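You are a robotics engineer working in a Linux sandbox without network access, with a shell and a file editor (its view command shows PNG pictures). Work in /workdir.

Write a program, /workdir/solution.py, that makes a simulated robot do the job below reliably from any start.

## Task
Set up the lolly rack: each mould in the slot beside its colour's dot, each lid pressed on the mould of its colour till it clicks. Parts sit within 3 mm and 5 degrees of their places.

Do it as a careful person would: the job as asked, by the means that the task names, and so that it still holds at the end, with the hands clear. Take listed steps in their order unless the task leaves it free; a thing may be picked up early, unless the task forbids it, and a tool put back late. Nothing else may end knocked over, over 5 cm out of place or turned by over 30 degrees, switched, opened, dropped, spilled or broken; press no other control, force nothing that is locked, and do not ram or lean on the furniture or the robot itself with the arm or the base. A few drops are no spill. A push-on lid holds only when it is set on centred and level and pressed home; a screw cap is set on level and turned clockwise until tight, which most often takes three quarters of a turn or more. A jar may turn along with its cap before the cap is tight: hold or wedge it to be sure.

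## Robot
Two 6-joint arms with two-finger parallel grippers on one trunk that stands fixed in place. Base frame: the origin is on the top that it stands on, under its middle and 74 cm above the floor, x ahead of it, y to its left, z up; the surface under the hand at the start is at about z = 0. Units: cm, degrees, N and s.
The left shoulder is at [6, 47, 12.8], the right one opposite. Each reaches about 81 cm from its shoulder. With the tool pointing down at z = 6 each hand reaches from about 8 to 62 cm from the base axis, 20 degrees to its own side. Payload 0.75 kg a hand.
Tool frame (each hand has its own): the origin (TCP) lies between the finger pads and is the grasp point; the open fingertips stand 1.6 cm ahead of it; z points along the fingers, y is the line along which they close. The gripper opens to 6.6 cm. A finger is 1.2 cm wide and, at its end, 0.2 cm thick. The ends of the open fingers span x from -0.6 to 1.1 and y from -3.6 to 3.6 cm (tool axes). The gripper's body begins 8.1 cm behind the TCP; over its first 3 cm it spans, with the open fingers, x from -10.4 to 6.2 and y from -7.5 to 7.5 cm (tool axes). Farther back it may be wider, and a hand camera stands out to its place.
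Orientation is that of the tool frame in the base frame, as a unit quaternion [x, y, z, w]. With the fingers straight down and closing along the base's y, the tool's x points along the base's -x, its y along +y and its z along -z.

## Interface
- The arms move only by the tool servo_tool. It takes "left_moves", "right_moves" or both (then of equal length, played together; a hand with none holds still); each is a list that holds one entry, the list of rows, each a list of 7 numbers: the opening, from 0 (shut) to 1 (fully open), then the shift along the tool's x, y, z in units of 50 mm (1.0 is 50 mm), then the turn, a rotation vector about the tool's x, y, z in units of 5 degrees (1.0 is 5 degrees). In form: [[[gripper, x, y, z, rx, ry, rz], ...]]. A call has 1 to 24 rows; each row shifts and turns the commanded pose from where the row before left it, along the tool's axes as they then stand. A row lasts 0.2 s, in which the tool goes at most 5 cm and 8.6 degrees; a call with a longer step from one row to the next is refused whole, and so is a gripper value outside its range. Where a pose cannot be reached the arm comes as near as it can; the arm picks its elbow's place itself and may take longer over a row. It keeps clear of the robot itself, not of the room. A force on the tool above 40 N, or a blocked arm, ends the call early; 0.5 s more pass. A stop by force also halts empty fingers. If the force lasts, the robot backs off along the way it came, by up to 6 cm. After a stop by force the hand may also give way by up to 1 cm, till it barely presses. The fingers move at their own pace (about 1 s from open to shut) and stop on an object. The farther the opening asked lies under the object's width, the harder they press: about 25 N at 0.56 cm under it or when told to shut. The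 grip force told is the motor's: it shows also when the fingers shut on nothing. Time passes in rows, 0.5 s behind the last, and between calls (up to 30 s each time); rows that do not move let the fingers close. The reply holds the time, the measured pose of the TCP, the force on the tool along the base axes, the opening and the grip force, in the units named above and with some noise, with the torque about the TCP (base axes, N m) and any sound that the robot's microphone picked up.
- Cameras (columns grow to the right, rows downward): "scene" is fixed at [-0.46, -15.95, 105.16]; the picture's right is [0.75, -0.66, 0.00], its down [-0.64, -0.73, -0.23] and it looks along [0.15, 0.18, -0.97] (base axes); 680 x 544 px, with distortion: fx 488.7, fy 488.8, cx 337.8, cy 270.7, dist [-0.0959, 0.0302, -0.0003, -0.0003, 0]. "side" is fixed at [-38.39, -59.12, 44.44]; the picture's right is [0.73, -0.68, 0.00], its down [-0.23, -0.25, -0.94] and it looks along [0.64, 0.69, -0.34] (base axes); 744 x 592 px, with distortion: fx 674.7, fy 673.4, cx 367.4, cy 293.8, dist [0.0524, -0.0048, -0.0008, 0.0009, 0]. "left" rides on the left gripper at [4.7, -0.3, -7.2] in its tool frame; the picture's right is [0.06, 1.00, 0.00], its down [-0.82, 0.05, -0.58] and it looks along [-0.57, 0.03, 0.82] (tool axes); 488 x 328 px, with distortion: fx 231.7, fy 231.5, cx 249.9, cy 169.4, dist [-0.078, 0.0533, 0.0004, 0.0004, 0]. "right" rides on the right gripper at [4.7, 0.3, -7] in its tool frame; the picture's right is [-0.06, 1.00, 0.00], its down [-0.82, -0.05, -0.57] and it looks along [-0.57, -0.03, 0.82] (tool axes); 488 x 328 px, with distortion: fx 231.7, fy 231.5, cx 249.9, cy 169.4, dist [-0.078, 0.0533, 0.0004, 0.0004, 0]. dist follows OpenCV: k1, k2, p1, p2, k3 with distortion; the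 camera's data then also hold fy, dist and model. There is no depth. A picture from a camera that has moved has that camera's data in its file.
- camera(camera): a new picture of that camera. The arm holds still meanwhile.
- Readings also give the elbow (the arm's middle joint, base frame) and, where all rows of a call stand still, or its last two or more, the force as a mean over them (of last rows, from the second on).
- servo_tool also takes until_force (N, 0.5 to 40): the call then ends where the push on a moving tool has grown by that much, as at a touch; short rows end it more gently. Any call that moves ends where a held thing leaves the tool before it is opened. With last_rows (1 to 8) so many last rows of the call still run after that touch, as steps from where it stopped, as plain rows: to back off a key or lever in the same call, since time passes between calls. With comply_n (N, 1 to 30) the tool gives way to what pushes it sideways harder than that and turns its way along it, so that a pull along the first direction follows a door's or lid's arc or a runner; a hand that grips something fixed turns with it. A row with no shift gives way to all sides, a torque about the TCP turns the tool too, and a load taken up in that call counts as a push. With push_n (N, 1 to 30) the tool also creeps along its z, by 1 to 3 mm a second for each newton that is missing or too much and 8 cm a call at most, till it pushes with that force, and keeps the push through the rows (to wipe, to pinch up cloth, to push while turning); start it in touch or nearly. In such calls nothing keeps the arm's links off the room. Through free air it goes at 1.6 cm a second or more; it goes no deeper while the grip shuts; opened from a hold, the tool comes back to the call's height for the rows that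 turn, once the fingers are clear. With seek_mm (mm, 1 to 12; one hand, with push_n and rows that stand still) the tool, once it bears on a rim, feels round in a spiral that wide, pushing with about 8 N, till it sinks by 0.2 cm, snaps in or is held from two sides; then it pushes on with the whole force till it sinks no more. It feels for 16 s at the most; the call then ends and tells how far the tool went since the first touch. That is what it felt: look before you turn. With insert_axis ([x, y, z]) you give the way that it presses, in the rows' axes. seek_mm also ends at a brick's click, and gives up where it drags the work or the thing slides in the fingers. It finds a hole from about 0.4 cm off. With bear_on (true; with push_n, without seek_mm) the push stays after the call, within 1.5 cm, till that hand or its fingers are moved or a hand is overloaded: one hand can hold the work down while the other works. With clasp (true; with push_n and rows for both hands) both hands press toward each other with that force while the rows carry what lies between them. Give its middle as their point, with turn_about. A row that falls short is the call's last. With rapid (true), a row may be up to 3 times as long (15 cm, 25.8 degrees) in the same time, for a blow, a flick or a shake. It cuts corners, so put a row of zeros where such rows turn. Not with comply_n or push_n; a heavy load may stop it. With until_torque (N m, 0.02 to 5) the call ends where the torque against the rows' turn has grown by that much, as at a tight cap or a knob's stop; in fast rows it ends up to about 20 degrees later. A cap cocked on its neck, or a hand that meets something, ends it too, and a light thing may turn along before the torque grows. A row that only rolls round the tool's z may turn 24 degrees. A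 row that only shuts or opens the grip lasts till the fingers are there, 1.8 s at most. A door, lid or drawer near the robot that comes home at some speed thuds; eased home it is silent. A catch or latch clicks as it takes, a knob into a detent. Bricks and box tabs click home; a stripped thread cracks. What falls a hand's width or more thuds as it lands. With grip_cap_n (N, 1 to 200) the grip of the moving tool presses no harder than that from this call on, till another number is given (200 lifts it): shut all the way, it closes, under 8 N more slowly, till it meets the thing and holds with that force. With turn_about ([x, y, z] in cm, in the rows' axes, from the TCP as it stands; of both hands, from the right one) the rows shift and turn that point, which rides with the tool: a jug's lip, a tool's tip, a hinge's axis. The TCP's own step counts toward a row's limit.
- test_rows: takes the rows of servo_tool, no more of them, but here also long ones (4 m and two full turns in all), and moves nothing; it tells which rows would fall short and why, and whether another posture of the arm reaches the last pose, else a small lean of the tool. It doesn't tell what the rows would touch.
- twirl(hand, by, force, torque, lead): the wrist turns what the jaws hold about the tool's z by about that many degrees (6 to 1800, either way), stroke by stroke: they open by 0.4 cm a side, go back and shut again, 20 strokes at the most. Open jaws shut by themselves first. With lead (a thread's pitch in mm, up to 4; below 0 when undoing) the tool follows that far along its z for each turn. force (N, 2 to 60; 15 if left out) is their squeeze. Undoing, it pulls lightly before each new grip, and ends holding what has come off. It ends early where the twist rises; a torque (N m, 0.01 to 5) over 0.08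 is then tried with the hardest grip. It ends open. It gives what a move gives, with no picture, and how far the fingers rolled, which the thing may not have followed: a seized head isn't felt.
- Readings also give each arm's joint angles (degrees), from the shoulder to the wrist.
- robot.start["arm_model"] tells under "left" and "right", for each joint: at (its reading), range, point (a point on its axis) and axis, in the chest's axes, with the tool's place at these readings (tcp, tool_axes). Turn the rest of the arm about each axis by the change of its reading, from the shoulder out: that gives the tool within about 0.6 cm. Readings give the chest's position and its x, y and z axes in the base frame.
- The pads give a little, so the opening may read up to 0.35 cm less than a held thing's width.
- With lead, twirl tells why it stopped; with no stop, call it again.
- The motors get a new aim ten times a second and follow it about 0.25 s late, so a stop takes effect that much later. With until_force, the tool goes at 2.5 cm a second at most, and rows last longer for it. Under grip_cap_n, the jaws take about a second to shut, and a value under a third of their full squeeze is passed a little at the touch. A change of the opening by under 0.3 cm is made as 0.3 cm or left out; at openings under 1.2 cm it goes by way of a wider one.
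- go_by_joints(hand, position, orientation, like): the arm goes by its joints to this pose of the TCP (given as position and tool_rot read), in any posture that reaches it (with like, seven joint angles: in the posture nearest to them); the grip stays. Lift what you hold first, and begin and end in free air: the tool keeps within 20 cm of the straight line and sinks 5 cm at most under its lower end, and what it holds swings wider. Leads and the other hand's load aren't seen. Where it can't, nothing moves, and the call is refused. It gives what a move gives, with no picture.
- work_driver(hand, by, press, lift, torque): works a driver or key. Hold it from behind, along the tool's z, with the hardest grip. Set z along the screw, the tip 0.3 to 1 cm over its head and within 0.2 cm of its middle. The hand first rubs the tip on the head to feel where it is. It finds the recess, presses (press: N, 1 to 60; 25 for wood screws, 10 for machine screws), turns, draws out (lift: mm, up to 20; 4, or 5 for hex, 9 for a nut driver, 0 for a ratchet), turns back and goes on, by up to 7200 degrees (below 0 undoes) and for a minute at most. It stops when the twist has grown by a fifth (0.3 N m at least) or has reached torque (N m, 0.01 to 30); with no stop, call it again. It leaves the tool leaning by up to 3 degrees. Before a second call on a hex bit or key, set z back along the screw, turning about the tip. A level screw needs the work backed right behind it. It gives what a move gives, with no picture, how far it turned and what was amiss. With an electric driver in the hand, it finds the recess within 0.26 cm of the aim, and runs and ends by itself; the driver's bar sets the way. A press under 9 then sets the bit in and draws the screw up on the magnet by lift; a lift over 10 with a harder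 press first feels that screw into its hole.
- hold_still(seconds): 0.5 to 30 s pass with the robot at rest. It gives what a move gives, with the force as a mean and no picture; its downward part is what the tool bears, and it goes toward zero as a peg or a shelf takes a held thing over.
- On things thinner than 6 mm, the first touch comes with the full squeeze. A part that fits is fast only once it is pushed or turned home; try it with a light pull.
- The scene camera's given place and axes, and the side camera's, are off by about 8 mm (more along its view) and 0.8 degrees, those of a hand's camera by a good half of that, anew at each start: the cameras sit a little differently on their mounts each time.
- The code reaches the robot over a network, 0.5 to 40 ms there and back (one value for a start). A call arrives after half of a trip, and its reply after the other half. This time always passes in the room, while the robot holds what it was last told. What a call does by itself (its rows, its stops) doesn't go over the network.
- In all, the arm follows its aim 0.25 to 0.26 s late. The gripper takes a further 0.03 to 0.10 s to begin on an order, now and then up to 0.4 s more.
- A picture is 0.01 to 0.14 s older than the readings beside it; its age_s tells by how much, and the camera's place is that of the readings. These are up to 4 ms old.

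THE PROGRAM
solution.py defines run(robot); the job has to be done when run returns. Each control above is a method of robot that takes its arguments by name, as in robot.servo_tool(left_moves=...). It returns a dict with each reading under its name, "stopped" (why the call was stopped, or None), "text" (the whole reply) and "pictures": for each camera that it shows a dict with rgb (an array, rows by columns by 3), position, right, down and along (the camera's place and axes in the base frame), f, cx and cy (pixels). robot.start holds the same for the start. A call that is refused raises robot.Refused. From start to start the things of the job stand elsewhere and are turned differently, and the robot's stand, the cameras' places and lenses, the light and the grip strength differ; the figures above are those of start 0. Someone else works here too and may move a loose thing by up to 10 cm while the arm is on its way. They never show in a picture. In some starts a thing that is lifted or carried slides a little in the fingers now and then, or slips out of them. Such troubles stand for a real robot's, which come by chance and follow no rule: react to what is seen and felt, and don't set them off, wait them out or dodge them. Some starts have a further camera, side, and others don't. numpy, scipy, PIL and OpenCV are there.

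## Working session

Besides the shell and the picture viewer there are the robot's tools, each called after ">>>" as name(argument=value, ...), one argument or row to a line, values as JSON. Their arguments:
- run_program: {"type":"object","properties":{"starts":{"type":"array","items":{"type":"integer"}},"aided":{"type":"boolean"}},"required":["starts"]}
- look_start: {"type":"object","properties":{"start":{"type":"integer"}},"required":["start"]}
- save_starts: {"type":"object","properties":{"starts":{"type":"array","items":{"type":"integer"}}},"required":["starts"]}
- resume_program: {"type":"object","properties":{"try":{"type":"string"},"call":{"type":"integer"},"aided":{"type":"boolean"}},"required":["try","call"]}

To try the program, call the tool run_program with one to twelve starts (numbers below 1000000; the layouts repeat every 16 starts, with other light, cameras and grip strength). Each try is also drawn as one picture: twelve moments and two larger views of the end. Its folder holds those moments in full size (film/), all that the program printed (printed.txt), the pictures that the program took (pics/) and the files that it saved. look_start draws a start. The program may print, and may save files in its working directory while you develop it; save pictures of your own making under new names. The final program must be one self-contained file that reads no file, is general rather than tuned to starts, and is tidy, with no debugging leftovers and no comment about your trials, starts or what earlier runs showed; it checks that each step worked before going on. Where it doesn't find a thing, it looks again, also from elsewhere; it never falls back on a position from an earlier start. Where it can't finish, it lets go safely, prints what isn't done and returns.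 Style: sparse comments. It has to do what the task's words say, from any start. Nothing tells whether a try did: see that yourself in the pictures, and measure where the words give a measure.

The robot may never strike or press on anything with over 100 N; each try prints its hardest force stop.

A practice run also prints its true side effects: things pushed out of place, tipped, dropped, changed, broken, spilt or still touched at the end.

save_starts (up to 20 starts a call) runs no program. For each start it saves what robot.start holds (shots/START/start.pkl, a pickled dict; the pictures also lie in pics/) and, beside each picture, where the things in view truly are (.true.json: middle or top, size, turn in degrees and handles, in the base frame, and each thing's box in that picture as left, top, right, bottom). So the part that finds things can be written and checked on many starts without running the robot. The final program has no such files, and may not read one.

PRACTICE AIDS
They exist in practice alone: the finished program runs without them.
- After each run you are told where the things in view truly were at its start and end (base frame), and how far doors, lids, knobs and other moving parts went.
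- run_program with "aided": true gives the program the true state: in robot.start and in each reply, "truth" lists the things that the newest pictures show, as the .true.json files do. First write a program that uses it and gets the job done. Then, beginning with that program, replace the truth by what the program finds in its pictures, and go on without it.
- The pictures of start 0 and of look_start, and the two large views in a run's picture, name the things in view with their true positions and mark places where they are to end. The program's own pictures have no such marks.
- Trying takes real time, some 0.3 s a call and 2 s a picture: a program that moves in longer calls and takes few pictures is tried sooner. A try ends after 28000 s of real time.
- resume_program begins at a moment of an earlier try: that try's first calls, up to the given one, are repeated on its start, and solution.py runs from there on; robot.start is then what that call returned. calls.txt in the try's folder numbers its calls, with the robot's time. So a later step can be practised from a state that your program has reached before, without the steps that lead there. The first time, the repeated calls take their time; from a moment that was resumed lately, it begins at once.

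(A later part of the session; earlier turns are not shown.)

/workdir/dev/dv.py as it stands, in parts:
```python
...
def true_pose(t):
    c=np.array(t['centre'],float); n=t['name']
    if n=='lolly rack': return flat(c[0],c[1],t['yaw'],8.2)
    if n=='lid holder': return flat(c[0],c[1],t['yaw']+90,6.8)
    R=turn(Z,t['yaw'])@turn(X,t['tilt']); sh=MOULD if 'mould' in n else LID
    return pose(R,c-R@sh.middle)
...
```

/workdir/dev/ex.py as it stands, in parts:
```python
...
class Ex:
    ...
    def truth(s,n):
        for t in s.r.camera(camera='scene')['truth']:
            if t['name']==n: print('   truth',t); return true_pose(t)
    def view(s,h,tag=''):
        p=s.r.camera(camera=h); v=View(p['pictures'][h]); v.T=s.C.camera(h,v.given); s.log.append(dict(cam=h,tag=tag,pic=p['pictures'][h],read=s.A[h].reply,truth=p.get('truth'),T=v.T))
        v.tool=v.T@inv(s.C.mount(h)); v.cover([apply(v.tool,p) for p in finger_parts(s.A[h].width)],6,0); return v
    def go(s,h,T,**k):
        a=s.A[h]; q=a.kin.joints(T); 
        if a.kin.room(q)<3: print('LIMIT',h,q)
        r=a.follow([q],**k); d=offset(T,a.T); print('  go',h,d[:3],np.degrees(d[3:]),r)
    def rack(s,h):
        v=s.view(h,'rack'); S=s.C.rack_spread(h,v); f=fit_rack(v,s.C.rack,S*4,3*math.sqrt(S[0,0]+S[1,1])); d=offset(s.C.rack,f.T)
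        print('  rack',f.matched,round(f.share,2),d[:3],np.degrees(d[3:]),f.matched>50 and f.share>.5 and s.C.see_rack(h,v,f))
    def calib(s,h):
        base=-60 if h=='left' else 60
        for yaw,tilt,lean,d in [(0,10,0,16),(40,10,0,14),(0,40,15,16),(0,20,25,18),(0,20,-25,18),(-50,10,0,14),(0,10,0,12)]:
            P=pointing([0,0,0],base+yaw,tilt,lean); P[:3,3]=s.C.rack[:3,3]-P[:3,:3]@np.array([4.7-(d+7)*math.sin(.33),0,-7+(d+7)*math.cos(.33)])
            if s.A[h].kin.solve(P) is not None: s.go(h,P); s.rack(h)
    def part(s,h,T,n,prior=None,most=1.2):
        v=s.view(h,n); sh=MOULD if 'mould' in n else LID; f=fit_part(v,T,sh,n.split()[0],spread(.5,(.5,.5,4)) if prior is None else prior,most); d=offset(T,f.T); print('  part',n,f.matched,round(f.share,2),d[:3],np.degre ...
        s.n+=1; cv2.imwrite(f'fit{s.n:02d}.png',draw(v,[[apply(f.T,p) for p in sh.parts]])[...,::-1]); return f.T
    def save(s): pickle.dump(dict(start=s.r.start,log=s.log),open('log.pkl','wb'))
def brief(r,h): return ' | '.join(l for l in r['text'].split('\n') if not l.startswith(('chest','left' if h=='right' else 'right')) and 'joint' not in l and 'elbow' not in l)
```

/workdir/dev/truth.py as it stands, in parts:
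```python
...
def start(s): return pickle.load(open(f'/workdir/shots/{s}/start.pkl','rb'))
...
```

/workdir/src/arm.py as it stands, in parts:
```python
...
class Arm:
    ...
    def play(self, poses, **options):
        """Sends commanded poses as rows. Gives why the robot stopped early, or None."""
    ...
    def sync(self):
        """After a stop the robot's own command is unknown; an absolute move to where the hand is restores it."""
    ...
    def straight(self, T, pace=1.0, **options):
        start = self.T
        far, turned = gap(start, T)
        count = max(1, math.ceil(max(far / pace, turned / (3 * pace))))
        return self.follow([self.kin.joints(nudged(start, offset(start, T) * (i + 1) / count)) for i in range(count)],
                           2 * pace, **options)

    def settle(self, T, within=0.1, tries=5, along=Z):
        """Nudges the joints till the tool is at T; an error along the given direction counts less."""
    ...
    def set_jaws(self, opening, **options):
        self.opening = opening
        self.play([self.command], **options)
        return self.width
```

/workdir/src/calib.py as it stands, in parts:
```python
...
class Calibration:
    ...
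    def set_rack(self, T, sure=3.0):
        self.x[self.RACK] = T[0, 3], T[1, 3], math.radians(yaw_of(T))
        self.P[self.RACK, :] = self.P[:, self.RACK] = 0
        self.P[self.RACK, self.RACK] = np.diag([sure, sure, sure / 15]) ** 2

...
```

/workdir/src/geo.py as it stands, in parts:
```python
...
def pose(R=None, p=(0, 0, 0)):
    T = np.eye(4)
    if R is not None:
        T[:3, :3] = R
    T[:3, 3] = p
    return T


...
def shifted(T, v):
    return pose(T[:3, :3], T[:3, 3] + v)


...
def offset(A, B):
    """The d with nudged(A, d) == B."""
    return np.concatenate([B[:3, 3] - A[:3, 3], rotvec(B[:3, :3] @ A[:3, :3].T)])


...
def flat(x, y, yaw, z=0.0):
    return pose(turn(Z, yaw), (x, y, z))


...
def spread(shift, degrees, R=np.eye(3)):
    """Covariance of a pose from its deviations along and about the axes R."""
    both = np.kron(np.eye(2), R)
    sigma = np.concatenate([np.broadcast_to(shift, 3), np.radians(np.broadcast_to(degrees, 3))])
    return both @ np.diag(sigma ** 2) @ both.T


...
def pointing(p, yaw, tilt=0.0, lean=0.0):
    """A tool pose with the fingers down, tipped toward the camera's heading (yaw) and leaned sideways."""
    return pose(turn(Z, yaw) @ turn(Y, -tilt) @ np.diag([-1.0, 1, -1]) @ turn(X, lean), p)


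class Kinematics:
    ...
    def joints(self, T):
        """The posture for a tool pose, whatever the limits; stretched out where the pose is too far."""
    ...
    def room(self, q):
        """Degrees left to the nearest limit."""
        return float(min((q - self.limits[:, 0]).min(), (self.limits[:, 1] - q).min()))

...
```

```bash
cd /workdir; cat src/vision.py src/calib.py
```

```text
from shapes import *


# Pictures and the fitting of shapes to them.

TINTS = {"red": (0, 11, 17, 0.30, 0.50), "yellow": (47, 9, 13, 0.36, 0.56), "green": (132, 24, 36, 0.18, 0.36),
         "blue": (222, 14, 24, 0.25, 0.45), "wood": (27, 8, 12, 0.2, 0.32)}


def sample(image, uv):
    uv = np.asarray(uv, np.float32)
    return cv2.remap(image, uv[..., 0], uv[..., 1], cv2.INTER_LINEAR, borderMode=cv2.BORDER_REPLICATE)


class View:
    """A white-balanced picture with its camera's lens and pose, and the depth of what is known to stand in it."""

    def __init__(self, data):
        rgb = np.asarray(data["rgb"])[:, :, :3].astype(np.float32)
        self.height, self.width = rgb.shape[:2]
        some = rgb[::4, ::4].reshape(-1, 3)
        grey = some[(some.max(1) > 45) & (some.max(1) < 245) & (np.ptp(some, axis=1) < 0.3 * some.max(1))]
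        if len(grey) > 200:
            rgb /= np.median(grey / grey.mean(1, keepdims=True), axis=0) ** np.float32(0.7)
        self.rgb = rgb
        self.hsv = cv2.cvtColor(cv2.GaussianBlur(rgb, (0, 0), 0.6), cv2.COLOR_RGB2HSV)
        self.tints = {}
        self.f = np.array([data["f"], data.get("fy", data["f"])], float)
        self.c = np.array([data["cx"], data["cy"]], float)
        self.dist = np.array(data.get("dist", np.zeros(5)), float)
        u, _, vt = np.linalg.svd(np.array([data["right"], data["down"], data["along"]], float).T)
        self.given = pose(u @ vt, data["position"])
        self.T = self.given
        self.clear()

    def clear(self):
        self.depth = np.full((self.height, self.width), 1e4, np.float32)

    def tint(self, colour):
        """How surely each pixel has that colour, from 0 to 1."""
        if colour not in self.tints:
            hue, near, far, pale, full = TINTS[colour]
            h, s, v = cv2.split(self.hsv)
            self.tints[colour] = (ramp(np.abs((h - hue + 180) % 360 - 180), far, near) * ramp(s, pale, full)
                                  * ramp(s * v, 6, 13)).astype(np.float32)
        return self.tints[colour]

    def local(self, pts):
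        return (pts - self.T[:3, 3]) @ self.T[:3, :3]

    def project(self, pts):
        cam = self.local(pts)
        n = cam[..., :2] / np.maximum(cam[..., 2:], 0.3)
        x, y = n[..., 0], n[..., 1]
        k1, k2, p1, p2, k3 = self.dist
        r2 = np.minimum(x * x + y * y, 1.9)
        gain = 1 + r2 * (k1 + r2 * (k2 + r2 * k3))
        bent = n * gain[..., None]
        bent[..., 0] += 2 * p1 * x * y + p2 * (r2 + 2 * x * x)
        bent[..., 1] += 2 * p2 * x * y + p1 * (r2 + 2 * y * y)
        return bent * self.f + self.c

    def rays(self, uv):
        K = np.array([[self.f[0], 0, self.c[0]], [0, self.f[1], self.c[1]], [0, 0, 1]])
        n = cv2.undistortPoints(np.asarray(uv, float).reshape(-1, 1, 2), K, self.dist).reshape(-1, 2)
        return np.c_[n, np.ones(len(n))] @ self.T[:3, :3].T

    def on_plane(self, uv, z):
        d = self.rays(uv)
        return self.T[:3, 3] + d * ((z - self.T[2, 3]) / np.minimum(d[:, 2], -1e-3))[:, None]

    def within(self, uv, border=3):
        return ((uv > border) & (uv < np.array([self.width, self.height]) - 1 - border)).all(-1)

    def shows(self, pts):
        uv, depth = self.project(pts), self.local(pts)[:, 2]
        at = np.clip(np.rint(uv), 0, (self.width - 1, self.height - 1)).astype(int)
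        return self.within(uv) & (depth > 1) & (self.depth[at[:, 1], at[:, 0]] > depth - 0.6)

    def cover(self, parts, grow=3, depth=None):
        """Marks convex parts as standing in the picture, each at the depth of its middle."""
        for part in parts:
            along = self.local(part)[:, 2]
            if along.max() < 0.5:
                continue
            hull = cv2.convexHull(np.clip(self.project(part), -3000, 3000).astype(np.int32))
            mask = np.zeros(self.depth.shape, np.uint8)
            cv2.fillConvexPoly(mask, hull, 1)
            cv2.polylines(mask, [hull], True, 1, 2 * grow)
            np.minimum(self.depth, along.mean() if depth is None else depth, out=self.depth, where=mask > 0)

    def cover_box(self, T, b):
        """Marks a large box with its true depth."""
        grid = np.stack(np.meshgrid(np.arange(0, self.width, 2), np.arange(0, self.height, 2)), -1)
        if not hasattr(self, "fan"):
            self.fan = (self.rays(grid) @ self.T[:3, :3]).astype(np.float32)
        seen = inv(T) @ self.T
        d = self.fan @ seen[:3, :3].T.astype(np.float32) + np.float32(1e-9)
        t0, t1 = (b[0] - seen[:3, 3]) / d, (b[1] - seen[:3, 3]) / d
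        near, far = np.minimum(t0, t1).max(1), np.maximum(t0, t1).min(1)
        depth = np.where((near < far) & (near > 0), near, 1e4).astype(np.float32).reshape(grid.shape[:2])
        wide = cv2.erode(depth, np.ones((5, 5), np.uint8))
        depth = cv2.resize(np.where(depth < 1e4, depth, wide), (self.width, self.height), interpolation=cv2.INTER_NEAREST)
        np.minimum(self.depth, depth, out=self.depth)


def along_loop(view, loop, spacing):
    """Points along a closed line in space, their pixels and outward normals in the picture."""
    uv = view.project(loop)
    step = np.roll(uv, -1, 0) - uv
    length = np.minimum(np.linalg.norm(step, axis=1), 600) + 1e-9
    ends = np.cumsum(length)
    s = np.arange(spacing / 2, ends[-1], spacing)
    i = np.searchsorted(ends, s)
    t = 1 - (ends[i] - s) / length[i]
    far = np.maximum(view.local(loop)[:, 2], 0.3)
    t = t * far[i] / (t * far[i] + (1 - t) * np.roll(far, -1)[i])
    pts = loop[i] + t[:, None] * (np.roll(loop, -1, 0) - loop)[i]
    sense = np.sign(np.sum(uv[:, 0] * step[:, 1] - uv[:, 1] * step[:, 0]))
    normals = sense * step[i, ::-1] * (1, -1) / np.linalg.norm(step[i], axis=1, keepdims=True)
    return pts, view.project(pts), normals


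def outline(view, parts, spacing):
    """Points on the silhouette of a union of convex parts."""
    loops = [p[cv2.convexHull(view.project(p).astype(np.float32), returnPoints=False)[:, 0]] for p in parts]
    hulls = [view.project(loop) for loop in loops]
    found = []
    for k, loop in enumerate(loops):
        pts, uv, normals = along_loop(view, loop, spacing)
        keep = np.ones(len(pts), bool)
        for j, hull in enumerate(hulls):
            if j != k:
                edge, to = np.roll(hull, -1, 0) - hull, (uv + 2 * normals)[:, None] - hull
                side = edge[:, 0] * to[..., 1] - edge[:, 1] * to[..., 0]
                keep &= ~((side >= 0).all(1) | (side <= 0).all(1))
        found.append((pts[keep], uv[keep], normals[keep]))
    return [np.vstack(column) for column in zip(*found)]


def find_edges(view, image, pts, uv, normals, reach, least):
    """Looks along each normal for where the image falls. Gives the points that have such an edge, the normals,
    the edges' distances in pixels, their weights, and how many points were looked at."""
    keep = view.shows(pts) & view.within(uv, reach / 2 + 3)
    pts, uv, normals = pts[keep], uv[keep], normals[keep]
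    if not len(pts):
        return pts, normals, np.zeros(0), np.zeros(0), 0
    t = np.arange(-reach - 3, reach + 3.1, 0.5)
    line = uv[:, None] + t[None, :, None] * normals[:, None]
    total = np.cumsum(sample(image, line), axis=1)
    k = np.arange(6, len(t) - 6)
    fall = (total[:, k - 1] - total[:, k - 5] - total[:, k + 4] + total[:, k]) / 4
    best = np.argmax(fall * (1 - 0.35 * np.abs(t[k]) / reach), axis=1)
    rows = np.arange(len(pts))
    strength, best = fall[rows, best], best + 6
    colours = sample(view.rgb, line)
    near = colours[rows[:, None], best[:, None] + np.arange(-5, 6)]
    change = near[:, 0] + near[:, 1] - near[:, -1] - near[:, -2]
    slope = np.maximum(np.einsum("ijk,ik->ij", near[:, :-2] - near[:, 2:], change), 0) ** 2
    distance = t[best] + slope @ np.arange(-2, 2.1, 0.5) / (slope.sum(1) + 1e-6)
    good = strength > least
    return pts[good], normals[good], distance[good], np.minimum(strength[good] / (2 * least), 1), len(pts)


def joined(found):
    return [np.concatenate(column) for column in list(zip(*found))[:4]] + [sum(f[4] for f in found)]


def part_edges(shape, colour):
    def edges(view, T, reach):
        spacing = max(2.0, min(5.0, 0.25 * view.f[0] / max(view.local(T[:3, 3])[2], 1)))
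        found = [find_edges(view, view.tint(colour), *outline(view, [apply(T, p) for p in shape.parts], spacing), reach, 0.25)]
        if shape.mouth is not None and spacing > 2.5 and reach <= 3 and between(T[:3, 2], view.T[:3, 3] - T[:3, 3]) < 60:
            pts, uv, normals = along_loop(view, apply(T, shape.mouth), spacing)
            found.append(find_edges(view, np.log(view.hsv[..., 2] + 5), pts, uv, -normals, reach, 0.15))
        return joined(found)
    return edges


def rack_lines(view, T):
    """The rack top's edges with the normals pointing away from the white."""
    circle = ring(DOT_RADIUS, DOT_RADIUS, 0, DOT_RADIUS)
    loops = [(ring(10.5, 6.5, 0), 1, 1.0)]
    for sx, sy in QUADRANTS:
        loops += [(ring(*SLOT_HALF, 0) + (sx * SLOT[0], sy * SLOT[1], 0), -1, 1.0),
                  (circle + (sx * DOT[0], sy * DOT[1], 0), -1, 0.6)]
    spacing = max(2.5, min(8.0, 0.5 * view.f[0] / max(view.local(T[:3, 3])[2], 1)))
    found = []
    for loop, sense, share in loops:
        pts, uv, normals = along_loop(view, apply(T, loop), spacing * share)
        found.append((pts, uv, normals * sense))
    return [np.vstack(column) for column in zip(*found)]


def whiteness(view):
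    return np.log(view.rgb.min(2) + 60)


def rack_edges(view, T, reach):
    return find_edges(view, whiteness(view), *rack_lines(view, T), reach, 0.06)


class Fit:
    """A fitted pose, what the pictures alone tell about it, and the share of its edges that were found."""

    def __init__(self, T, information, matched, looked):
        self.T, self.information, self.matched = T, information, matched
        self.share = matched / max(looked, 1)


def fit(views, T, edges, prior, reaches=(8, 5, 3, 2, 2), expected=None):
    """Moves the pose T till the edges of its shape lie on those in the pictures."""
    expected, pull = T if expected is None else expected, np.linalg.inv(prior)
    for reach in reaches:
        rows, misses, weights, looked = [], [], [], 0
        for view in views:
            pts, normals, distance, weight, count = edges(view, T, reach)
            uv = view.project(pts)
            slope = np.stack([((view.project(pts + 0.01 * e) - uv) * normals).sum(1) / 0.01 for e in (X, Y, Z)], 1)
            rows.append(np.hstack([slope, np.cross(pts - T[:3, 3], slope)]))
            misses.append(distance)
            weights.append(weight * min(1.0, 40 / max(len(pts), 1)))
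            looked += count
        J, miss, weight = np.vstack(rows), np.concatenate(misses), np.concatenate(weights)
        step, back = np.zeros(6), offset(T, expected)
        for scale in (reach, reach / 2, reach / 4, reach / 4):
            w = weight / (1 + ((miss - J @ step) / scale) ** 2) / 0.5 ** 2
            information = J.T @ (J * w[:, None])
            step = np.linalg.solve(information + pull, J.T @ (w * miss) + pull @ back)
        T = nudged(T, step)
    return Fit(T, information, int((np.abs(miss - J @ step) < 1.0).sum()), looked)


def slid(view, T, image, lines, most, cap):
    """T moved across the view, by up to so many cm, to where its lines best meet falls of the image."""
    pts, uv, normals = lines
    scale = view.f[0] / max(view.local(pts.mean(0))[2], 3)
    pixels = min(most * scale, 70)
    stride = max(1.5, pixels / 14)
    steps = np.arange(-pixels, pixels + 0.1, stride)
    shifts = np.stack(np.meshgrid(steps, steps), -1).reshape(-1, 2)
    keep = np.flatnonzero(view.within(uv, -pixels) & (view.local(pts)[:, 2] > 1))
    keep = keep[::1 + len(keep) // 160]
    if len(keep) < 8:
        return T
    at, n = uv[keep] + shifts[:, None], normals[keep] * max(2.0, stride)
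    free = view.within(at) & (sample(view.depth, at) > view.local(pts[keep])[:, 2] - 0.6)
    score = (np.clip(sample(image, at - n) - sample(image, at + n), -cap / 2, cap) * free).sum(1)
    best = shifts[np.argmax(score * (1 - 0.15 * np.linalg.norm(shifts, axis=1) / pixels))]
    return shifted(T, view.T[:3, :2] @ best / scale)


def fit_rack(view, T, prior, most):
    start = slid(view, T, whiteness(view), rack_lines(view, T), most, 0.4)
    return fit([view], start, rack_edges, prior, (10, 7, 5, 3, 2, 2), T)


def fit_part(view, T, shape, colour, prior, most):
    lines = outline(view, [apply(T, p) for p in shape.parts], 3.0)
    start = slid(view, T, view.tint(colour), lines, most, 1.0)
    return fit([view], start, part_edges(shape, colour), prior, (10, 7, 5, 3, 2, 2), T)
from vision import *


class Calibration:
    """A Kalman filter over what the readings leave out: each arm's joint offsets and sag, each camera's
    mount, and the place of the rack, which serves as the target."""

    JOINTS = np.radians([0.6, 1.0, 1.2, 2.2, 2.5, 2.2, 1.0, 1.0, 0.8])
    MOUNT = np.r_[[0.3] * 3, np.radians([0.3] * 3)]
    FIRST = {"left": 0, "right": 15, "scene": 30}
    RACK = slice(36, 39)

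    def __init__(self, start):
        self.arms = {h: Kinematics(start["arm_model"][h], chest_pose(start)) for h in HANDS}
        self.mounts = {h: inv(tool_pose(start, h)) @ View(start["pictures"][h]).given for h in HANDS}
        scene = np.r_[0.6, 0.6, 1.0, np.radians([0.6] * 3)]
        self.x = np.zeros(39)
        self.P = np.diag(np.r_[self.JOINTS, self.MOUNT, self.JOINTS, self.MOUNT, scene, 3, 3, 0.1] ** 2)

    @property
    def rack(self):
        x, y, yaw = self.x[self.RACK]
        return flat(x, y, math.degrees(yaw), RACK_TOP)

    def set_rack(self, T, sure=3.0):
        self.x[self.RACK] = T[0, 3], T[1, 3], math.radians(yaw_of(T))
        self.P[self.RACK, :] = self.P[:, self.RACK] = 0
        self.P[self.RACK, self.RACK] = np.diag([sure, sure, sure / 15]) ** 2

    def slack(self, hand, q, x):
        """True less read joint angles."""
        own = x[self.FIRST[hand]:][:9]
        return np.degrees(own[:6] + self.arms[hand].load(q) * (0, own[6], own[7], own[8], own[8], 0))

    def true(self, hand, read, x=None):
        q = self.arms[hand].joints(read)
        return self.arms[hand].forward(q + self.slack(hand, q, self.x if x is None else x))

    def reading(self, hand, q):
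        """The joint readings at which the arm truly has the posture q."""
        return q - self.slack(hand, q, self.x)

    def mount(self, hand, x=None):
        return nudged(self.mounts[hand], (self.x if x is None else x)[self.FIRST[hand] + 9:][:6])

    def camera(self, name, given, x=None):
        x = self.x if x is None else x
        if name == "scene":
            return nudged(given, x[30:36])
        return self.true(name, given @ inv(self.mounts[name]), x) @ self.mount(name, x)

    def slopes(self, name, predict, rack=True):
        H, now = np.zeros((6, len(self.x))), predict(self.x)
        first = self.FIRST[name]
        for i in list(range(first, first + (6 if name == "scene" else 15))) + [36, 37, 38] * rack:
            H[:, i] = offset(now, predict(self.x + 1e-4 * np.eye(len(self.x))[i])) / 1e-4
        return H

    def rack_slopes(self, name, view):
        def predict(x):
            return view.T @ inv(self.camera(name, view.given, x)) @ flat(x[36], x[37], math.degrees(x[38]), RACK_TOP)
        return predict(self.x), self.slopes(name, predict)

    def rack_spread(self, name, view):
        """How far from its believed place the rack may appear in that view."""
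        H = self.rack_slopes(name, view)[1]
        return H @ self.P @ H.T + spread(0.15, 0.3)

    def update(self, H, miss, noise, gate=40.0):
        S = H @ self.P @ H.T + noise
        if miss @ np.linalg.solve(S, miss) > gate:
            return False
        K = self.P @ H.T @ np.linalg.inv(S)
        self.x = self.x + K @ miss
        self.P = self.P - K @ S @ K.T
        return True

    def see_rack(self, name, view, found):
        expected, H = self.rack_slopes(name, view)
        noise = np.linalg.inv(found.information + np.linalg.inv(spread(5, 20))) + spread(0.1, 0.2)
        return self.update(H, offset(expected, found.T), noise)

    def see_fingers(self, hand, tool_in_camera, noise):
        def predict(x):
            return self.mount(hand) @ inv(self.mount(hand, x))
        return self.update(self.slopes(hand, predict, False), offset(np.eye(4), self.mount(hand) @ tool_in_camera), noise)
```

```bash
cd /workdir; cat dev/ex.py dev/dv.py dev/truth.py dev/mont.py dev/fi1.py; ls runs/008_start3 runs/008_start3/pics; cat runs/008_start3/calls.txt | cut -c1-200 | tail -70
```

```text
from dv import *
from arm import *
class Ex:
    def __init__(s,robot):
        s.r=robot; s.C=Calibration(robot.start); s.A={h:Arm(robot,s.C,h) for h in HANDS}; s.log=[]; s.n=0
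    def truth(s,n):
        for t in s.r.camera(camera='scene')['truth']:
            if t['name']==n: print('   truth',t); return true_pose(t)
    def view(s,h,tag=''):
        p=s.r.camera(camera=h); v=View(p['pictures'][h]); v.T=s.C.camera(h,v.given); s.log.append(dict(cam=h,tag=tag,pic=p['pictures'][h],read=s.A[h].reply,truth=p.get('truth'),T=v.T))
        v.tool=v.T@inv(s.C.mount(h)); v.cover([apply(v.tool,p) for p in finger_parts(s.A[h].width)],6,0); return v
    def go(s,h,T,**k):
        a=s.A[h]; q=a.kin.joints(T); 
        if a.kin.room(q)<3: print('LIMIT',h,q)
        r=a.follow([q],**k); d=offset(T,a.T); print('  go',h,d[:3],np.degrees(d[3:]),r)
    def rack(s,h):
        v=s.view(h,'rack'); S=s.C.rack_spread(h,v); f=fit_rack(v,s.C.rack,S*4,3*math.sqrt(S[0,0]+S[1,1])); d=offset(s.C.rack,f.T)
        print('  rack',f.matched,round(f.share,2),d[:3],np.degrees(d[3:]),f.matched>50 and f.share>.5 and s.C.see_rack(h,v,f))
    def calib(s,h):
        base=-60 if h=='left' else 60
        for yaw,tilt,lean,d in [(0,10,0,16),(40,10,0,14),(0,40,15,16),(0,20,25,18),(0,20,-25,18),(-50,10,0,14),(0,10,0,12)]:
            P=pointing([0,0,0],base+yaw,tilt,lean); P[:3,3]=s.C.rack[:3,3]-P[:3,:3]@np.array([4.7-(d+7)*math.sin(.33),0,-7+(d+7)*math.cos(.33)])
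            if s.A[h].kin.solve(P) is not None: s.go(h,P); s.rack(h)
    def part(s,h,T,n,prior=None,most=1.2):
        v=s.view(h,n); sh=MOULD if 'mould' in n else LID; f=fit_part(v,T,sh,n.split()[0],spread(.5,(.5,.5,4)) if prior is None else prior,most); d=offset(T,f.T); print('  part',n,f.matched,round(f.share,2),d[:3],np.degrees(d[3:]))
        s.n+=1; cv2.imwrite(f'fit{s.n:02d}.png',draw(v,[[apply(f.T,p) for p in sh.parts]])[...,::-1]); return f.T
    def save(s): pickle.dump(dict(start=s.r.start,log=s.log),open('log.pkl','wb'))
def brief(r,h): return ' | '.join(l for l in r['text'].split('\n') if not l.startswith(('chest','left' if h=='right' else 'right')) and 'joint' not in l and 'elbow' not in l)
import sys,pickle; sys.path[:0]=['/workdir/src','/workdir/dev']
from calib import *
from scipy import optimize
np.set_printoptions(suppress=True,linewidth=220,precision=2)
def true_pose(t):
    c=np.array(t['centre'],float); n=t['name']
    if n=='lolly rack': return flat(c[0],c[1],t['yaw'],8.2)
    if n=='lid holder': return flat(c[0],c[1],t['yaw']+90,6.8)
    R=turn(Z,t['yaw'])@turn(X,t['tilt']); sh=MOULD if 'mould' in n else LID
    return pose(R,c-R@sh.middle)
def calibrate(L,quiet=True,sel=lambda e:True):
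    C=Calibration(L['start']); t=[t for t in L['start']['truth'] if t['name']=='lolly rack'][0]; C.set_rack(true_pose(t),.05); C.P[38,38]=np.radians(.3)**2
    for e in L['log']:
        h=e['cam']
        if h not in HANDS or not sel(e): continue
        v=View(e['pic']); v.T=C.camera(h,v.given); tool=v.T@inv(C.mount(h))
        v.cover([apply(tool,p) for p in finger_parts(e['read'][h+'_grip_width'])],12,0)
        S=C.rack_spread(h,v); f=fit_rack(v,C.rack,S*4,3*math.sqrt(S[0,0]+S[1,1])); d=offset(C.rack,f.T)
        ok=f.matched>60 and f.share>.5 and C.see_rack(h,v,f)
        if not quiet: print(h,e['tag'].ljust(24),f.matched,round(f.share,2),d[:3],np.degrees(d[3:]),ok)
    return C
def draw(v,items,k=2):
    im=cv2.resize(np.clip(v.rgb*1.3,0,255).astype(np.uint8),None,fx=k,fy=k,interpolation=cv2.INTER_CUBIC)
    for parts in items:
        pts,uv,n=parts if isinstance(parts,tuple) else outline(v,parts,3)
        for p,s in zip(uv,v.shows(pts)):
            if abs(p).max()<2000: cv2.circle(im,tuple(((p+.5)*k-.5).round().astype(int)),0 if k<2 else 1,(255,0,255) if s else (0,255,255),-1)
    return im
def sheet(ims,cols,f='dev/a.png'):
    h=max(i.shape[0] for i in ims);w=max(i.shape[1] for i in ims); W=np.zeros((h*((len(ims)+cols-1)//cols),w*cols,3),np.uint8)
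    for i,im in enumerate(ims): W[i//cols*h:i//cols*h+im.shape[0],i%cols*w:i%cols*w+im.shape[1]]=im
    cv2.imwrite(f,W[...,::-1])
if __name__=='__main__':
    import time
    for r in sys.argv[1:]:
        t=time.time(); L=pickle.load(open(r+'/log.pkl','rb')); C=calibrate(L,False,lambda e:'rack' in e['tag'] or e['tag'][0] in '0-48'); print(time.time()-t)
        k=C.arms['left']; print(k.limits.ravel(), gap(k.forward(k.joints(tool_pose(L['start'],'left'))),tool_pose(L['start'],'left')),k.joints(tool_pose(L['start'],'left')))
        for h in HANDS: x=C.x[C.FIRST[h]:][:15]; s=np.sqrt(np.diag(C.P))[C.FIRST[h]:][:15]; print(np.degrees(x[:9]),x[9:12],np.degrees(x[12:]),s[9:12])
import json,glob,pickle
def truth(s):
    T={}
    for f in glob.glob(f'/workdir/shots/{s}/pics/*.true.json'):
        for t in json.load(open(f))['things']: T[t['name']]=t
    return T
def start(s): return pickle.load(open(f'/workdir/shots/{s}/start.pkl','rb'))
if __name__=='__main__':
  for s in range(16):
    T=truth(s); st=start(s)
    print('---',s,list(st['pictures']), st['left_position'], st['right_position'], st['chest position'], st['arm_model']['left']['point'][1], st['pictures']['scene']['position'])
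    for n in sorted(T, key=lambda n:n.split()[-1]):
        t=T[n]; print('  ',n,t['centre'],t['size'],t['yaw'],t['tilt'],t['foot_top_z'],{k:v for k,v in t.items() if k not in('name','centre','size','yaw','tilt','foot_top_z','box')})
import sys
from PIL import Image, ImageDraw
def mont(files,out,cols=3,k=1.0):
    ims=[Image.open(f).convert('RGB') for f in files]
    w=max(i.width for i in ims); h=max(i.height for i in ims)
    w=int(w*k);h=int(h*k)
    rows=(len(ims)+cols-1)//cols
    W=Image.new('RGB',(w*cols,h*rows))
    for i,im in enumerate(ims):
        im=im.resize((int(im.width*k),int(im.height*k)),Image.LANCZOS)
        ImageDraw.Draw(im).text((3,3),files[i].split('/')[-1],fill=(255,0,255))
        W.paste(im,((i%cols)*w,(i//cols)*h))
    W.save(out)
if __name__=='__main__':
    mont(sys.argv[4:],sys.argv[1],int(sys.argv[2]),float(sys.argv[3]))
from dv import *
obs=[]
for r in('runs/003_start11','runs/004_start3'):
    L=pickle.load(open(r+'/log.pkl','rb')); C=calibrate(L,True,lambda e:'rack' in e['tag'] or e['tag'][0] in '0-48')
    for h in HANDS:
        V=[]
        for e in L['log']:
            if e['cam']==h and (len(V)<5 or 'finger' in e['tag']) and e['tag']!='finger 0':
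                v=View(e['pic']); v.T=C.mount(h); v.w=e['read'][h+'_grip_width']; V.append(v)
        obs.append([V,np.eye(4)])
g0=np.array([0.6,-0.6,0.2,2.85,-2.85,2.1,0.3]); g=g0.copy()
def E(v,T,reach):
    pts,uv,n=outline(v,[apply(T,p) for p in finger_parts(v.w,g)[:2]],3); k=apply(inv(T),pts)[:,2]>-2
    return find_edges(v,-np.log(v.hsv[...,2]+20),pts[k],uv[k],n[k],reach,.15)
for it in range(6):
    M=[]
    for i,o in enumerate(obs):
        o[1]=T=fit(o[0],o[1],E,spread(.15,.1),(10,6,3) if it<2 else (3,),np.eye(4)).T
        for v in o[0]:
            pts,nn,d,w,_=E(v,T,8 if it<3 else 3); P=apply(inv(T),pts); V=np.vstack(finger_parts(v.w,g)[:2]); pid=np.arange(16)//8
            I,J=np.nonzero((pid[:,None]==pid[None])&(np.arange(len(V))[:,None]<np.arange(len(V))))
            e=V[J]-V[I]; t=np.clip(((P[:,None]-V[I])*e).sum(2)/((e*e).sum(1)+1e-9),0,1); k=np.linalg.norm(V[I]+t[...,None]*e-P[:,None],axis=2).argmin(1)
            M.append((i,v,I[k],J[k],t[np.arange(len(k)),k],v.project(pts)+d[:,None]*nn,nn))
    def res(x):
        R=[]
        for i,v,a,b,t,Ee,nn in M:
            V=np.vstack(finger_parts(v.w,x[:7])[:2]); R.append(((v.project(apply(nudged(obs[i][1],x[7+6*i:][:6]),V[a]+t[:,None]*(V[b]-V[a])))-Ee)*nn).sum(1)/.7)
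        R=np.concatenate(R); R=np.sign(R)*np.sqrt(np.log1p(R*R))*.3
        return np.r_[R,np.concatenate([offset(np.eye(4),nudged(o[1],x[7+6*i:][:6]))/np.r_[.1,.1,.1,.003,.003,.003] for i,o in enumerate(obs)]),(x[:7]-g0)/.3]
    r=optimize.least_squares(res,np.r_[g,np.zeros(24)],max_nfev=10); g=r.x[:7]
    for i,o in enumerate(obs): o[1]=nudged(o[1],r.x[7+6*i:][:6])
print(g)
ims=[]
for V,T in obs:
    d=offset(np.eye(4),T); print(d[:3],np.degrees(d[3:]))
    for v in (V[0],V[-2]): ims.append(draw(v,[[apply(T,p) for p in finger_parts(v.w,g)]],1.6)[120:])
sheet(ims[2:],2)
runs/008_start3:
calls.txt
film
film.png
fit01.png
fit02.png
fit03.png
fit04.png
fit05.png
fit06.png
fit07.png
fit08.png
fit09.png
fit10.png
fit11.png
pics
printed.txt
solution.py

runs/008_start3/pics:
000_left.json
000_left.png
000_right.json
000_right.png
000_scene.json
000_scene.png
000_side.json
000_side.png
007_left.json
007_left.png
009_left.json
009_left.png
012_left.json
012_left.png
014_left.json
014_left.png
016_left.json
016_left.png
019_left.json
019_left.png
021_left.json
021_left.png
025_right.json
025_right.png
028_right.json
028_right.png
030_right.json
030_right.png
033_right.json
033_right.png
035_right.json
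035_right.png
038_right.json
038_right.png
040_right.json
040_right.png
045_left.json
045_left.png
051_left.json
051_left.png
054_left.json
054_left.png
055_left.json
055_left.png
068_left.json
068_left.png
071_left.json
071_left.png
072_scene.json
072_scene.png
075_left.json
075_left.png
087_left.json
087_left.png
090_left.json
090_left.png
091_left.json
091_left.png
104_left.json
104_left.png
108_left.json
108_left.png
109_scene.json
109_scene.png
114_right.json
114_right.png
121_right.json
121_right.png
123_right.json
123_right.png
124_right.json
124_right.png
40 56.7 s servo_tool
41 58.4 s servo_tool
42 58.5 s camera
43 61.1 s servo_tool
44 61.2 s camera
45 61.3 s camera
46 62.4 s servo_tool
47 63.5 s servo_tool
48 64.7 s servo_tool
49 65.8 s servo_tool
50 67.0 s servo_tool
51 68.4 s servo_tool
52 69.5 s servo_tool
53 71.1 s servo_tool
54 72.9 s servo_tool
55 74.6 s servo_tool
56 74.7 s camera
57 75.8 s servo_tool
58 77.8 s servo_tool
59 77.8 s camera
60 77.9 s camera
61 80.5 s servo_tool
62 81.4 s servo_tool
63 81.5 s camera
64 82.8 s servo_tool
65 84.3 s servo_tool
66 85.5 s servo_tool
67 86.8 s servo_tool
68 87.9 s servo_tool
69 89.1 s servo_tool
70 90.2 s servo_tool
71 91.4 s servo_tool
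72 93.1 s servo_tool
73 93.2 s camera
74 95.4 s servo_tool
75 95.4 s camera
76 95.6 s camera
77 96.6 s servo_tool
78 97.8 s servo_tool
79 98.9 s servo_tool
80 100.1 s servo_tool
81 101.2 s servo_tool
82 102.4 s servo_tool
83 103.5 s servo_tool
84 105.1 s servo_tool
85 106.8 s servo_tool
86 108.6 s servo_tool
87 108.6 s camera
88 110.6 s servo_tool
89 112.6 s servo_tool
90 112.6 s camera
91 112.7 s camera
92 116.3 s servo_tool
93 119.5 s servo_tool
94 120.4 s servo_tool
95 120.5 s camera
96 121.7 s servo_tool
97 123.4 s servo_tool
98 124.6 s servo_tool
99 125.7 s servo_tool
100 128.7 s servo_tool
101 128.7 s camera
102 131.4 s servo_tool
103 131.5 s camera
104 131.6 s camera
105 133.6 s servo_tool
106 134.8 s servo_tool
107 135.9 s servo_tool
108 137.1 s servo_tool
109 138.3 s servo_tool
```

```bash
cd /workdir; python3 dev/mont.py dev/a.png 2 0.8 runs/008_start3/fit0[1-8].png
```

```text
(no output)
```

View /workdir/dev/a.png

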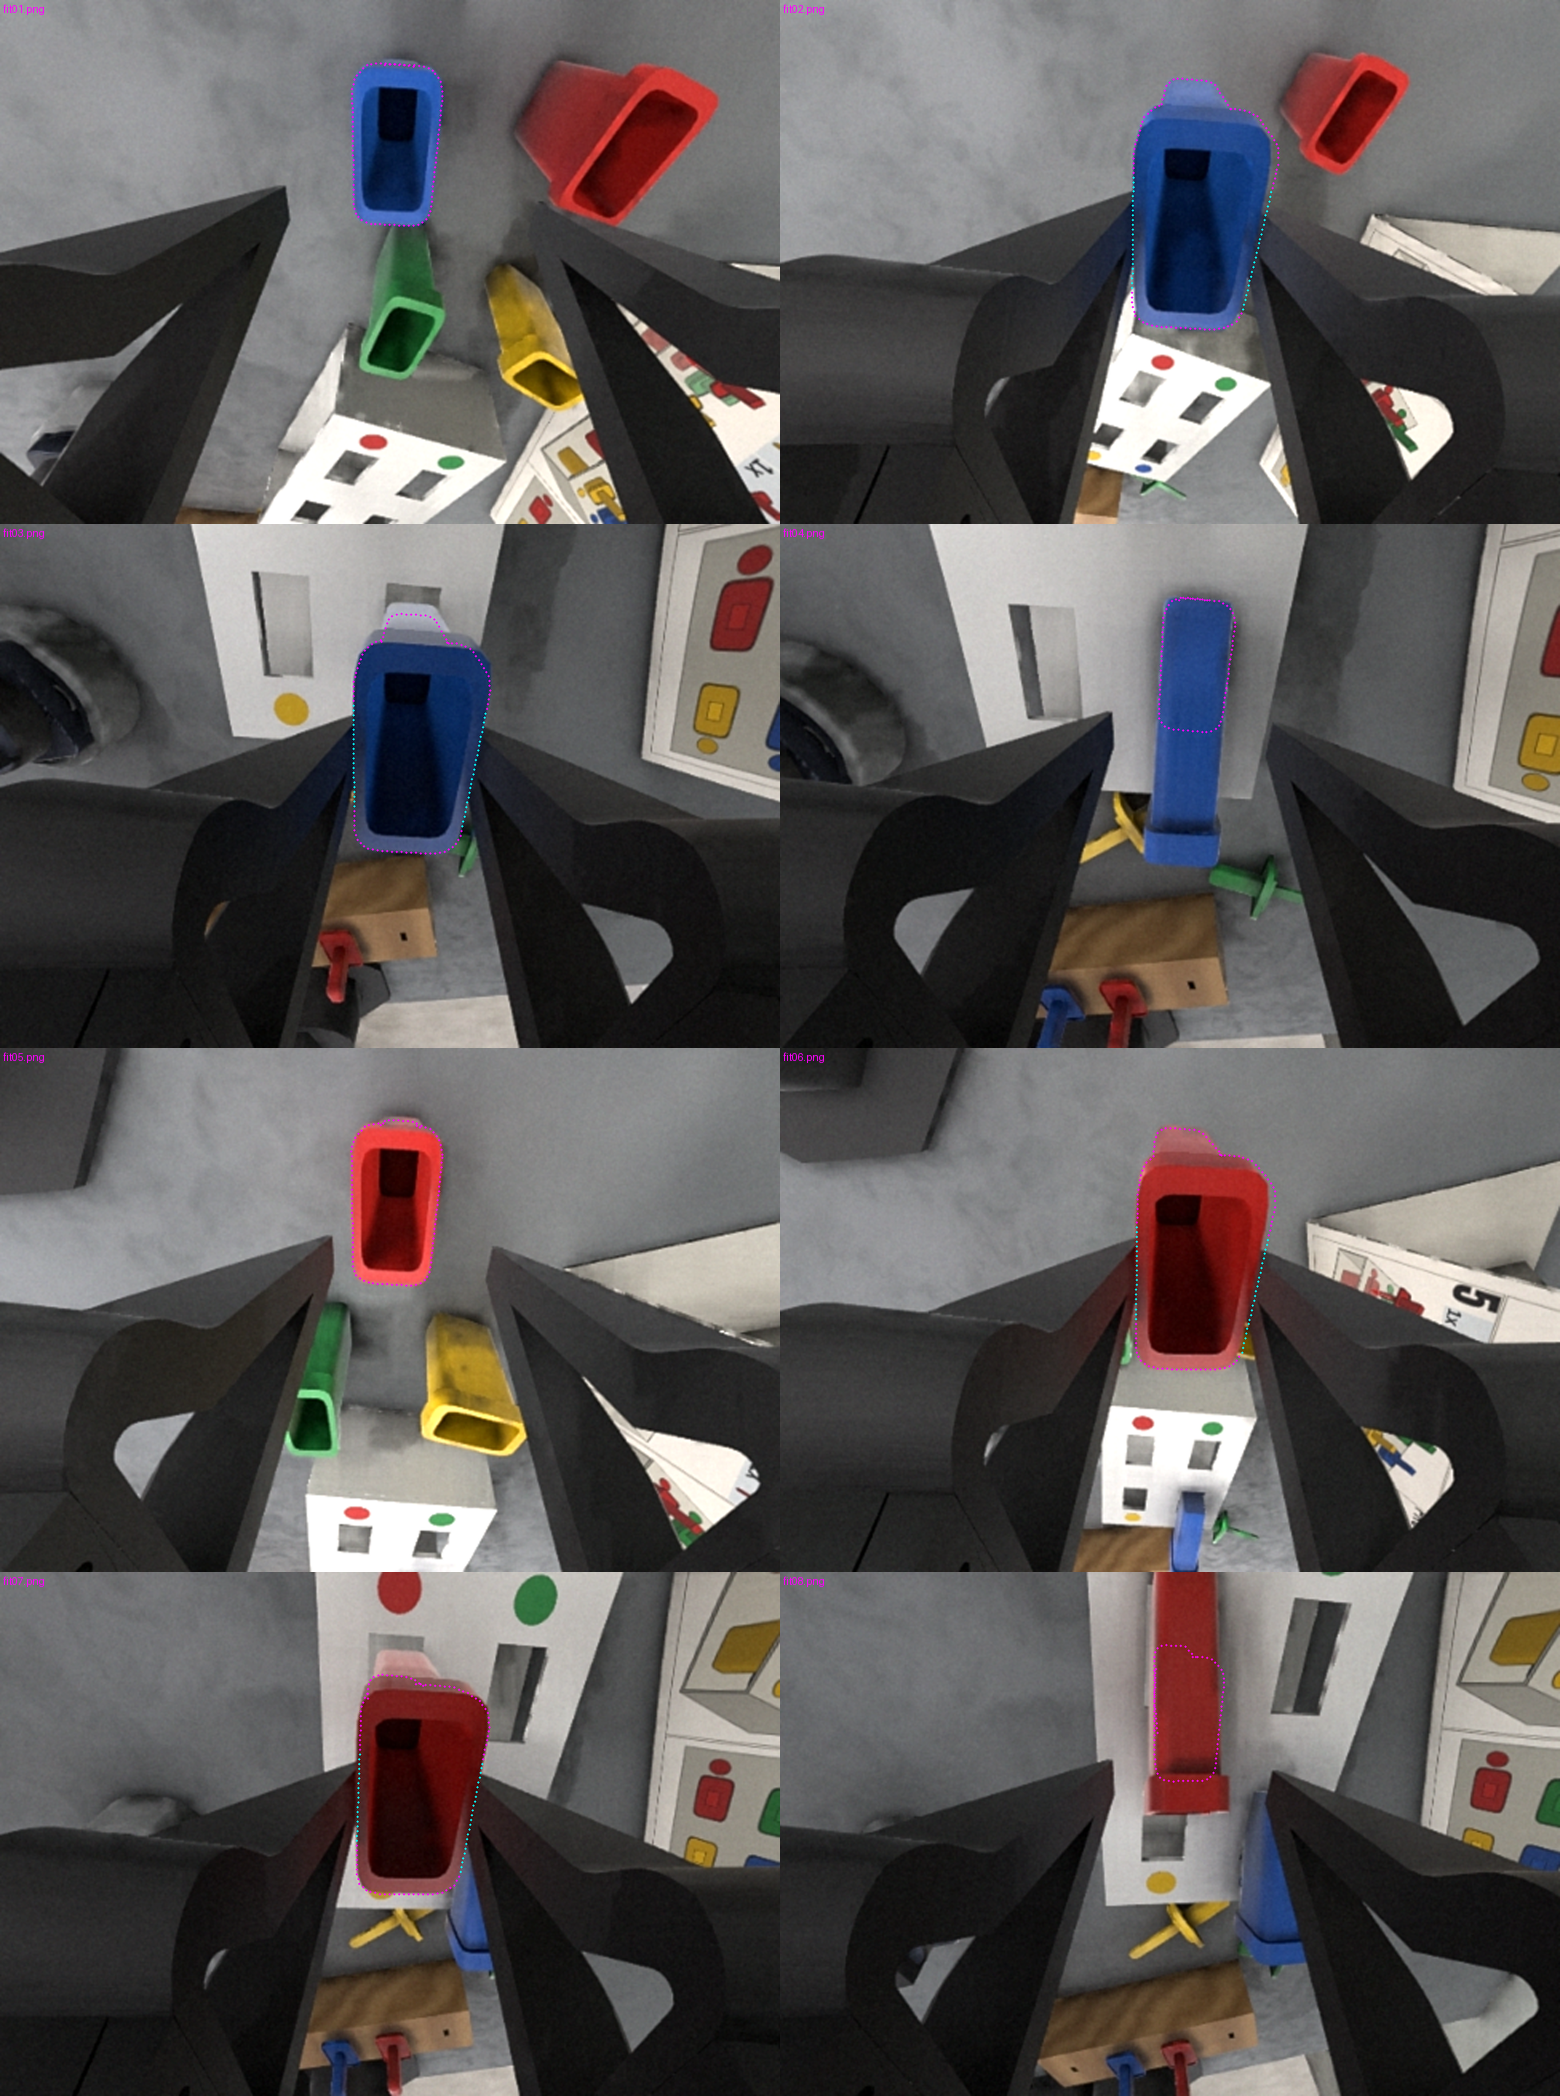

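View /workdir/runs/008_start3/film.png

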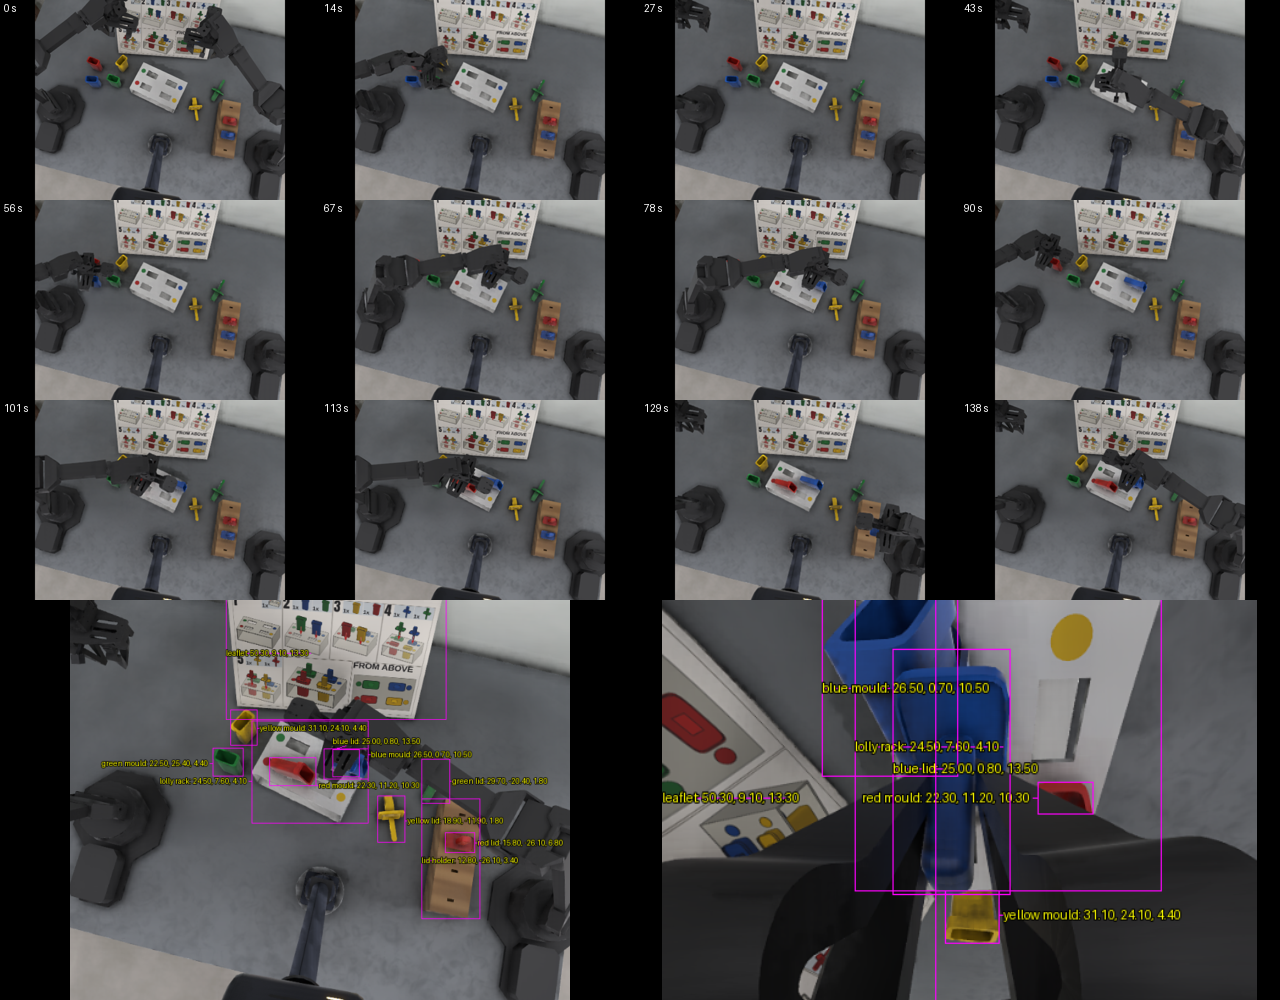

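```bash
cd /workdir; cat > solution.py <<'E'
import sys; sys.path[:0]=['/workdir/src','/workdir/dev']
from ex import *
def run(robot):
    s=Ex(robot)
    try: main(s,robot)
    finally: s.save()
def main(s,robot):
    TT={t['name']:true_pose(t) for t in robot.start['truth']}; s.C.set_rack(TT['lolly rack'],.3); L,R=s.A['left'],s.A['right']
    park={'left':pointing([30,45,30],0),'right':pointing([30,-45,30],0)}
    for h in HANDS: s.A[h].sync(); s.go(h,park[h])
    for h in HANDS: s.calib(h); s.go(h,park[h])
    def best(a,Ts): return max(Ts,key=lambda T:min(a.kin.room(a.kin.joints(T)),25)-abs(a.kin.joints(T)[5])/100)
    slots={'blue':(1,1),'red':(-1,-1)}
    for c in slots:
        M=TT[c+' mould']; g=pose(np.diag([-1.,1,-1]),(0.3,0,0.2)); F=flat(0,0,180)
        if c=='red': g=flat(0,0,90)@g
        M=best(L,[M@g,M@F@g])@inv(g)
        s.go('left',shifted(M@g,[0,0,10])); s.go('left',shifted(M@g,[0,0,5])); M=s.part('left',M,c+' mould'); L.set_jaws(4.5 if c=='blue' else 6.6)
        L.straight(M@g); print(L.settle(M@g),offset(M@g,L.T)); M=s.part('left',M,c+' mould',spread(.1,(.3,.3,1)),.2); print(L.set_jaws(0),brief(L.reply,'left'))
        held=inv(L.T)@M; print('held',offset(inv(g),held)); s.part('left',L.T@held,c+' mould',spread(.3,3))
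        L.straight(shifted(L.T,[0,0,12]),2); s.part('left',L.T@held,c+' mould',spread(.3,3))
        S=s.C.rack@flat(SLOT[0]*slots[c][0],SLOT[1]*slots[c][1],0,COLLAR); S=best(L,[S@inv(held),S@F@inv(held)])@held
        s.go('left',shifted(S@inv(held),[0,0,10.5])); s.rack('left')
        S=s.C.rack@flat(SLOT[0]*slots[c][0],SLOT[1]*slots[c][1],0,COLLAR); S=best(L,[S@inv(held),S@F@inv(held)])@held
        T=shifted(S@inv(held),[0,0,8.1]); L.straight(T); print(L.settle(T),brief(L.reply,'left')); s.rack('left'); s.truth(c+' mould')
        for z in(7.2,6.6,5,2,.6):
            T=shifted(S@inv(held),[0,0,z]); print(z,L.straight(T,.5),offset(T,L.T),L.force)
            if offset(T,L.T)[2]>.5: print('blocked'); break
        s.view('left'); L.set_jaws(4.2 if c=='blue' else 6.6); L.straight(shifted(L.T,[0,0,7])); s.part('left',S,c+' mould'); s.truth(c+' mould'); print('slot',S[:3,3]); TT[c+' slot']=S
    s.go('left',park['left'])
    for c in slots:
        M=TT[c+' lid']; g=pose(np.diag([-1.,1,-1]),(0.3,0,2.8)); M=best(R,[M@g,M@F@g])@inv(g)
        s.go('right',shifted(M@g,[0,0,12])); s.go('right',shifted(M@g,[0,0,6])); M=s.part('right',M,c+' lid'); R.set_jaws(3)
        R.straight(M@g); print(R.settle(M@g),offset(M@g,R.T)); print(R.set_jaws(0),brief(R.reply,'right'))
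        held=inv(R.T)@M; R.straight(shifted(R.T,[0,0,12]),1); held2=inv(R.T)@s.part('right',R.T@held,c+' lid',spread(.3,3)); print(offset(held,held2)); held=held2
        S=s.C.rack@flat(SLOT[0]*slots[c][0],SLOT[1]*slots[c][1],0,COLLAR); S=best(R,[S@inv(held),S@F@inv(held)])@held
        s.go('right',shifted(S@inv(held),[0,0,7.5])); s.rack('right'); held2=inv(R.T)@s.part('right',R.T@held,c+' lid',spread(.3,3)); print(offset(held,held2))
        S=s.C.rack@flat(SLOT[0]*slots[c][0],SLOT[1]*slots[c][1],0,COLLAR); S=best(R,[S@inv(held),S@F@inv(held)])@held
        T=shifted(S@inv(held),[0,0,1.0]); R.straight(T); print(R.settle(T),brief(R.reply,'right')); s.view('right'); s.truth(c+' lid')
        T=S@inv(held); print(R.straight(T,.3),offset(T,R.T),brief(R.reply,'right')); s.truth(c+' lid')
        for n in(5,10,15,20,30):
            print(n,R.play([R.command]*8,push_n=n),offset(T,R.T),brief(R.reply,'right'))
        s.truth(c+' lid'); s.view('right'); R.set_jaws(3); print(brief(R.reply,'right')); R.sync(); R.straight(shifted(R.T,[0,0,7])); s.part('right',S,c+' lid'); s.truth(c+' lid')
    s.go('right',park['right'])
E
```

```text
(no output)
```

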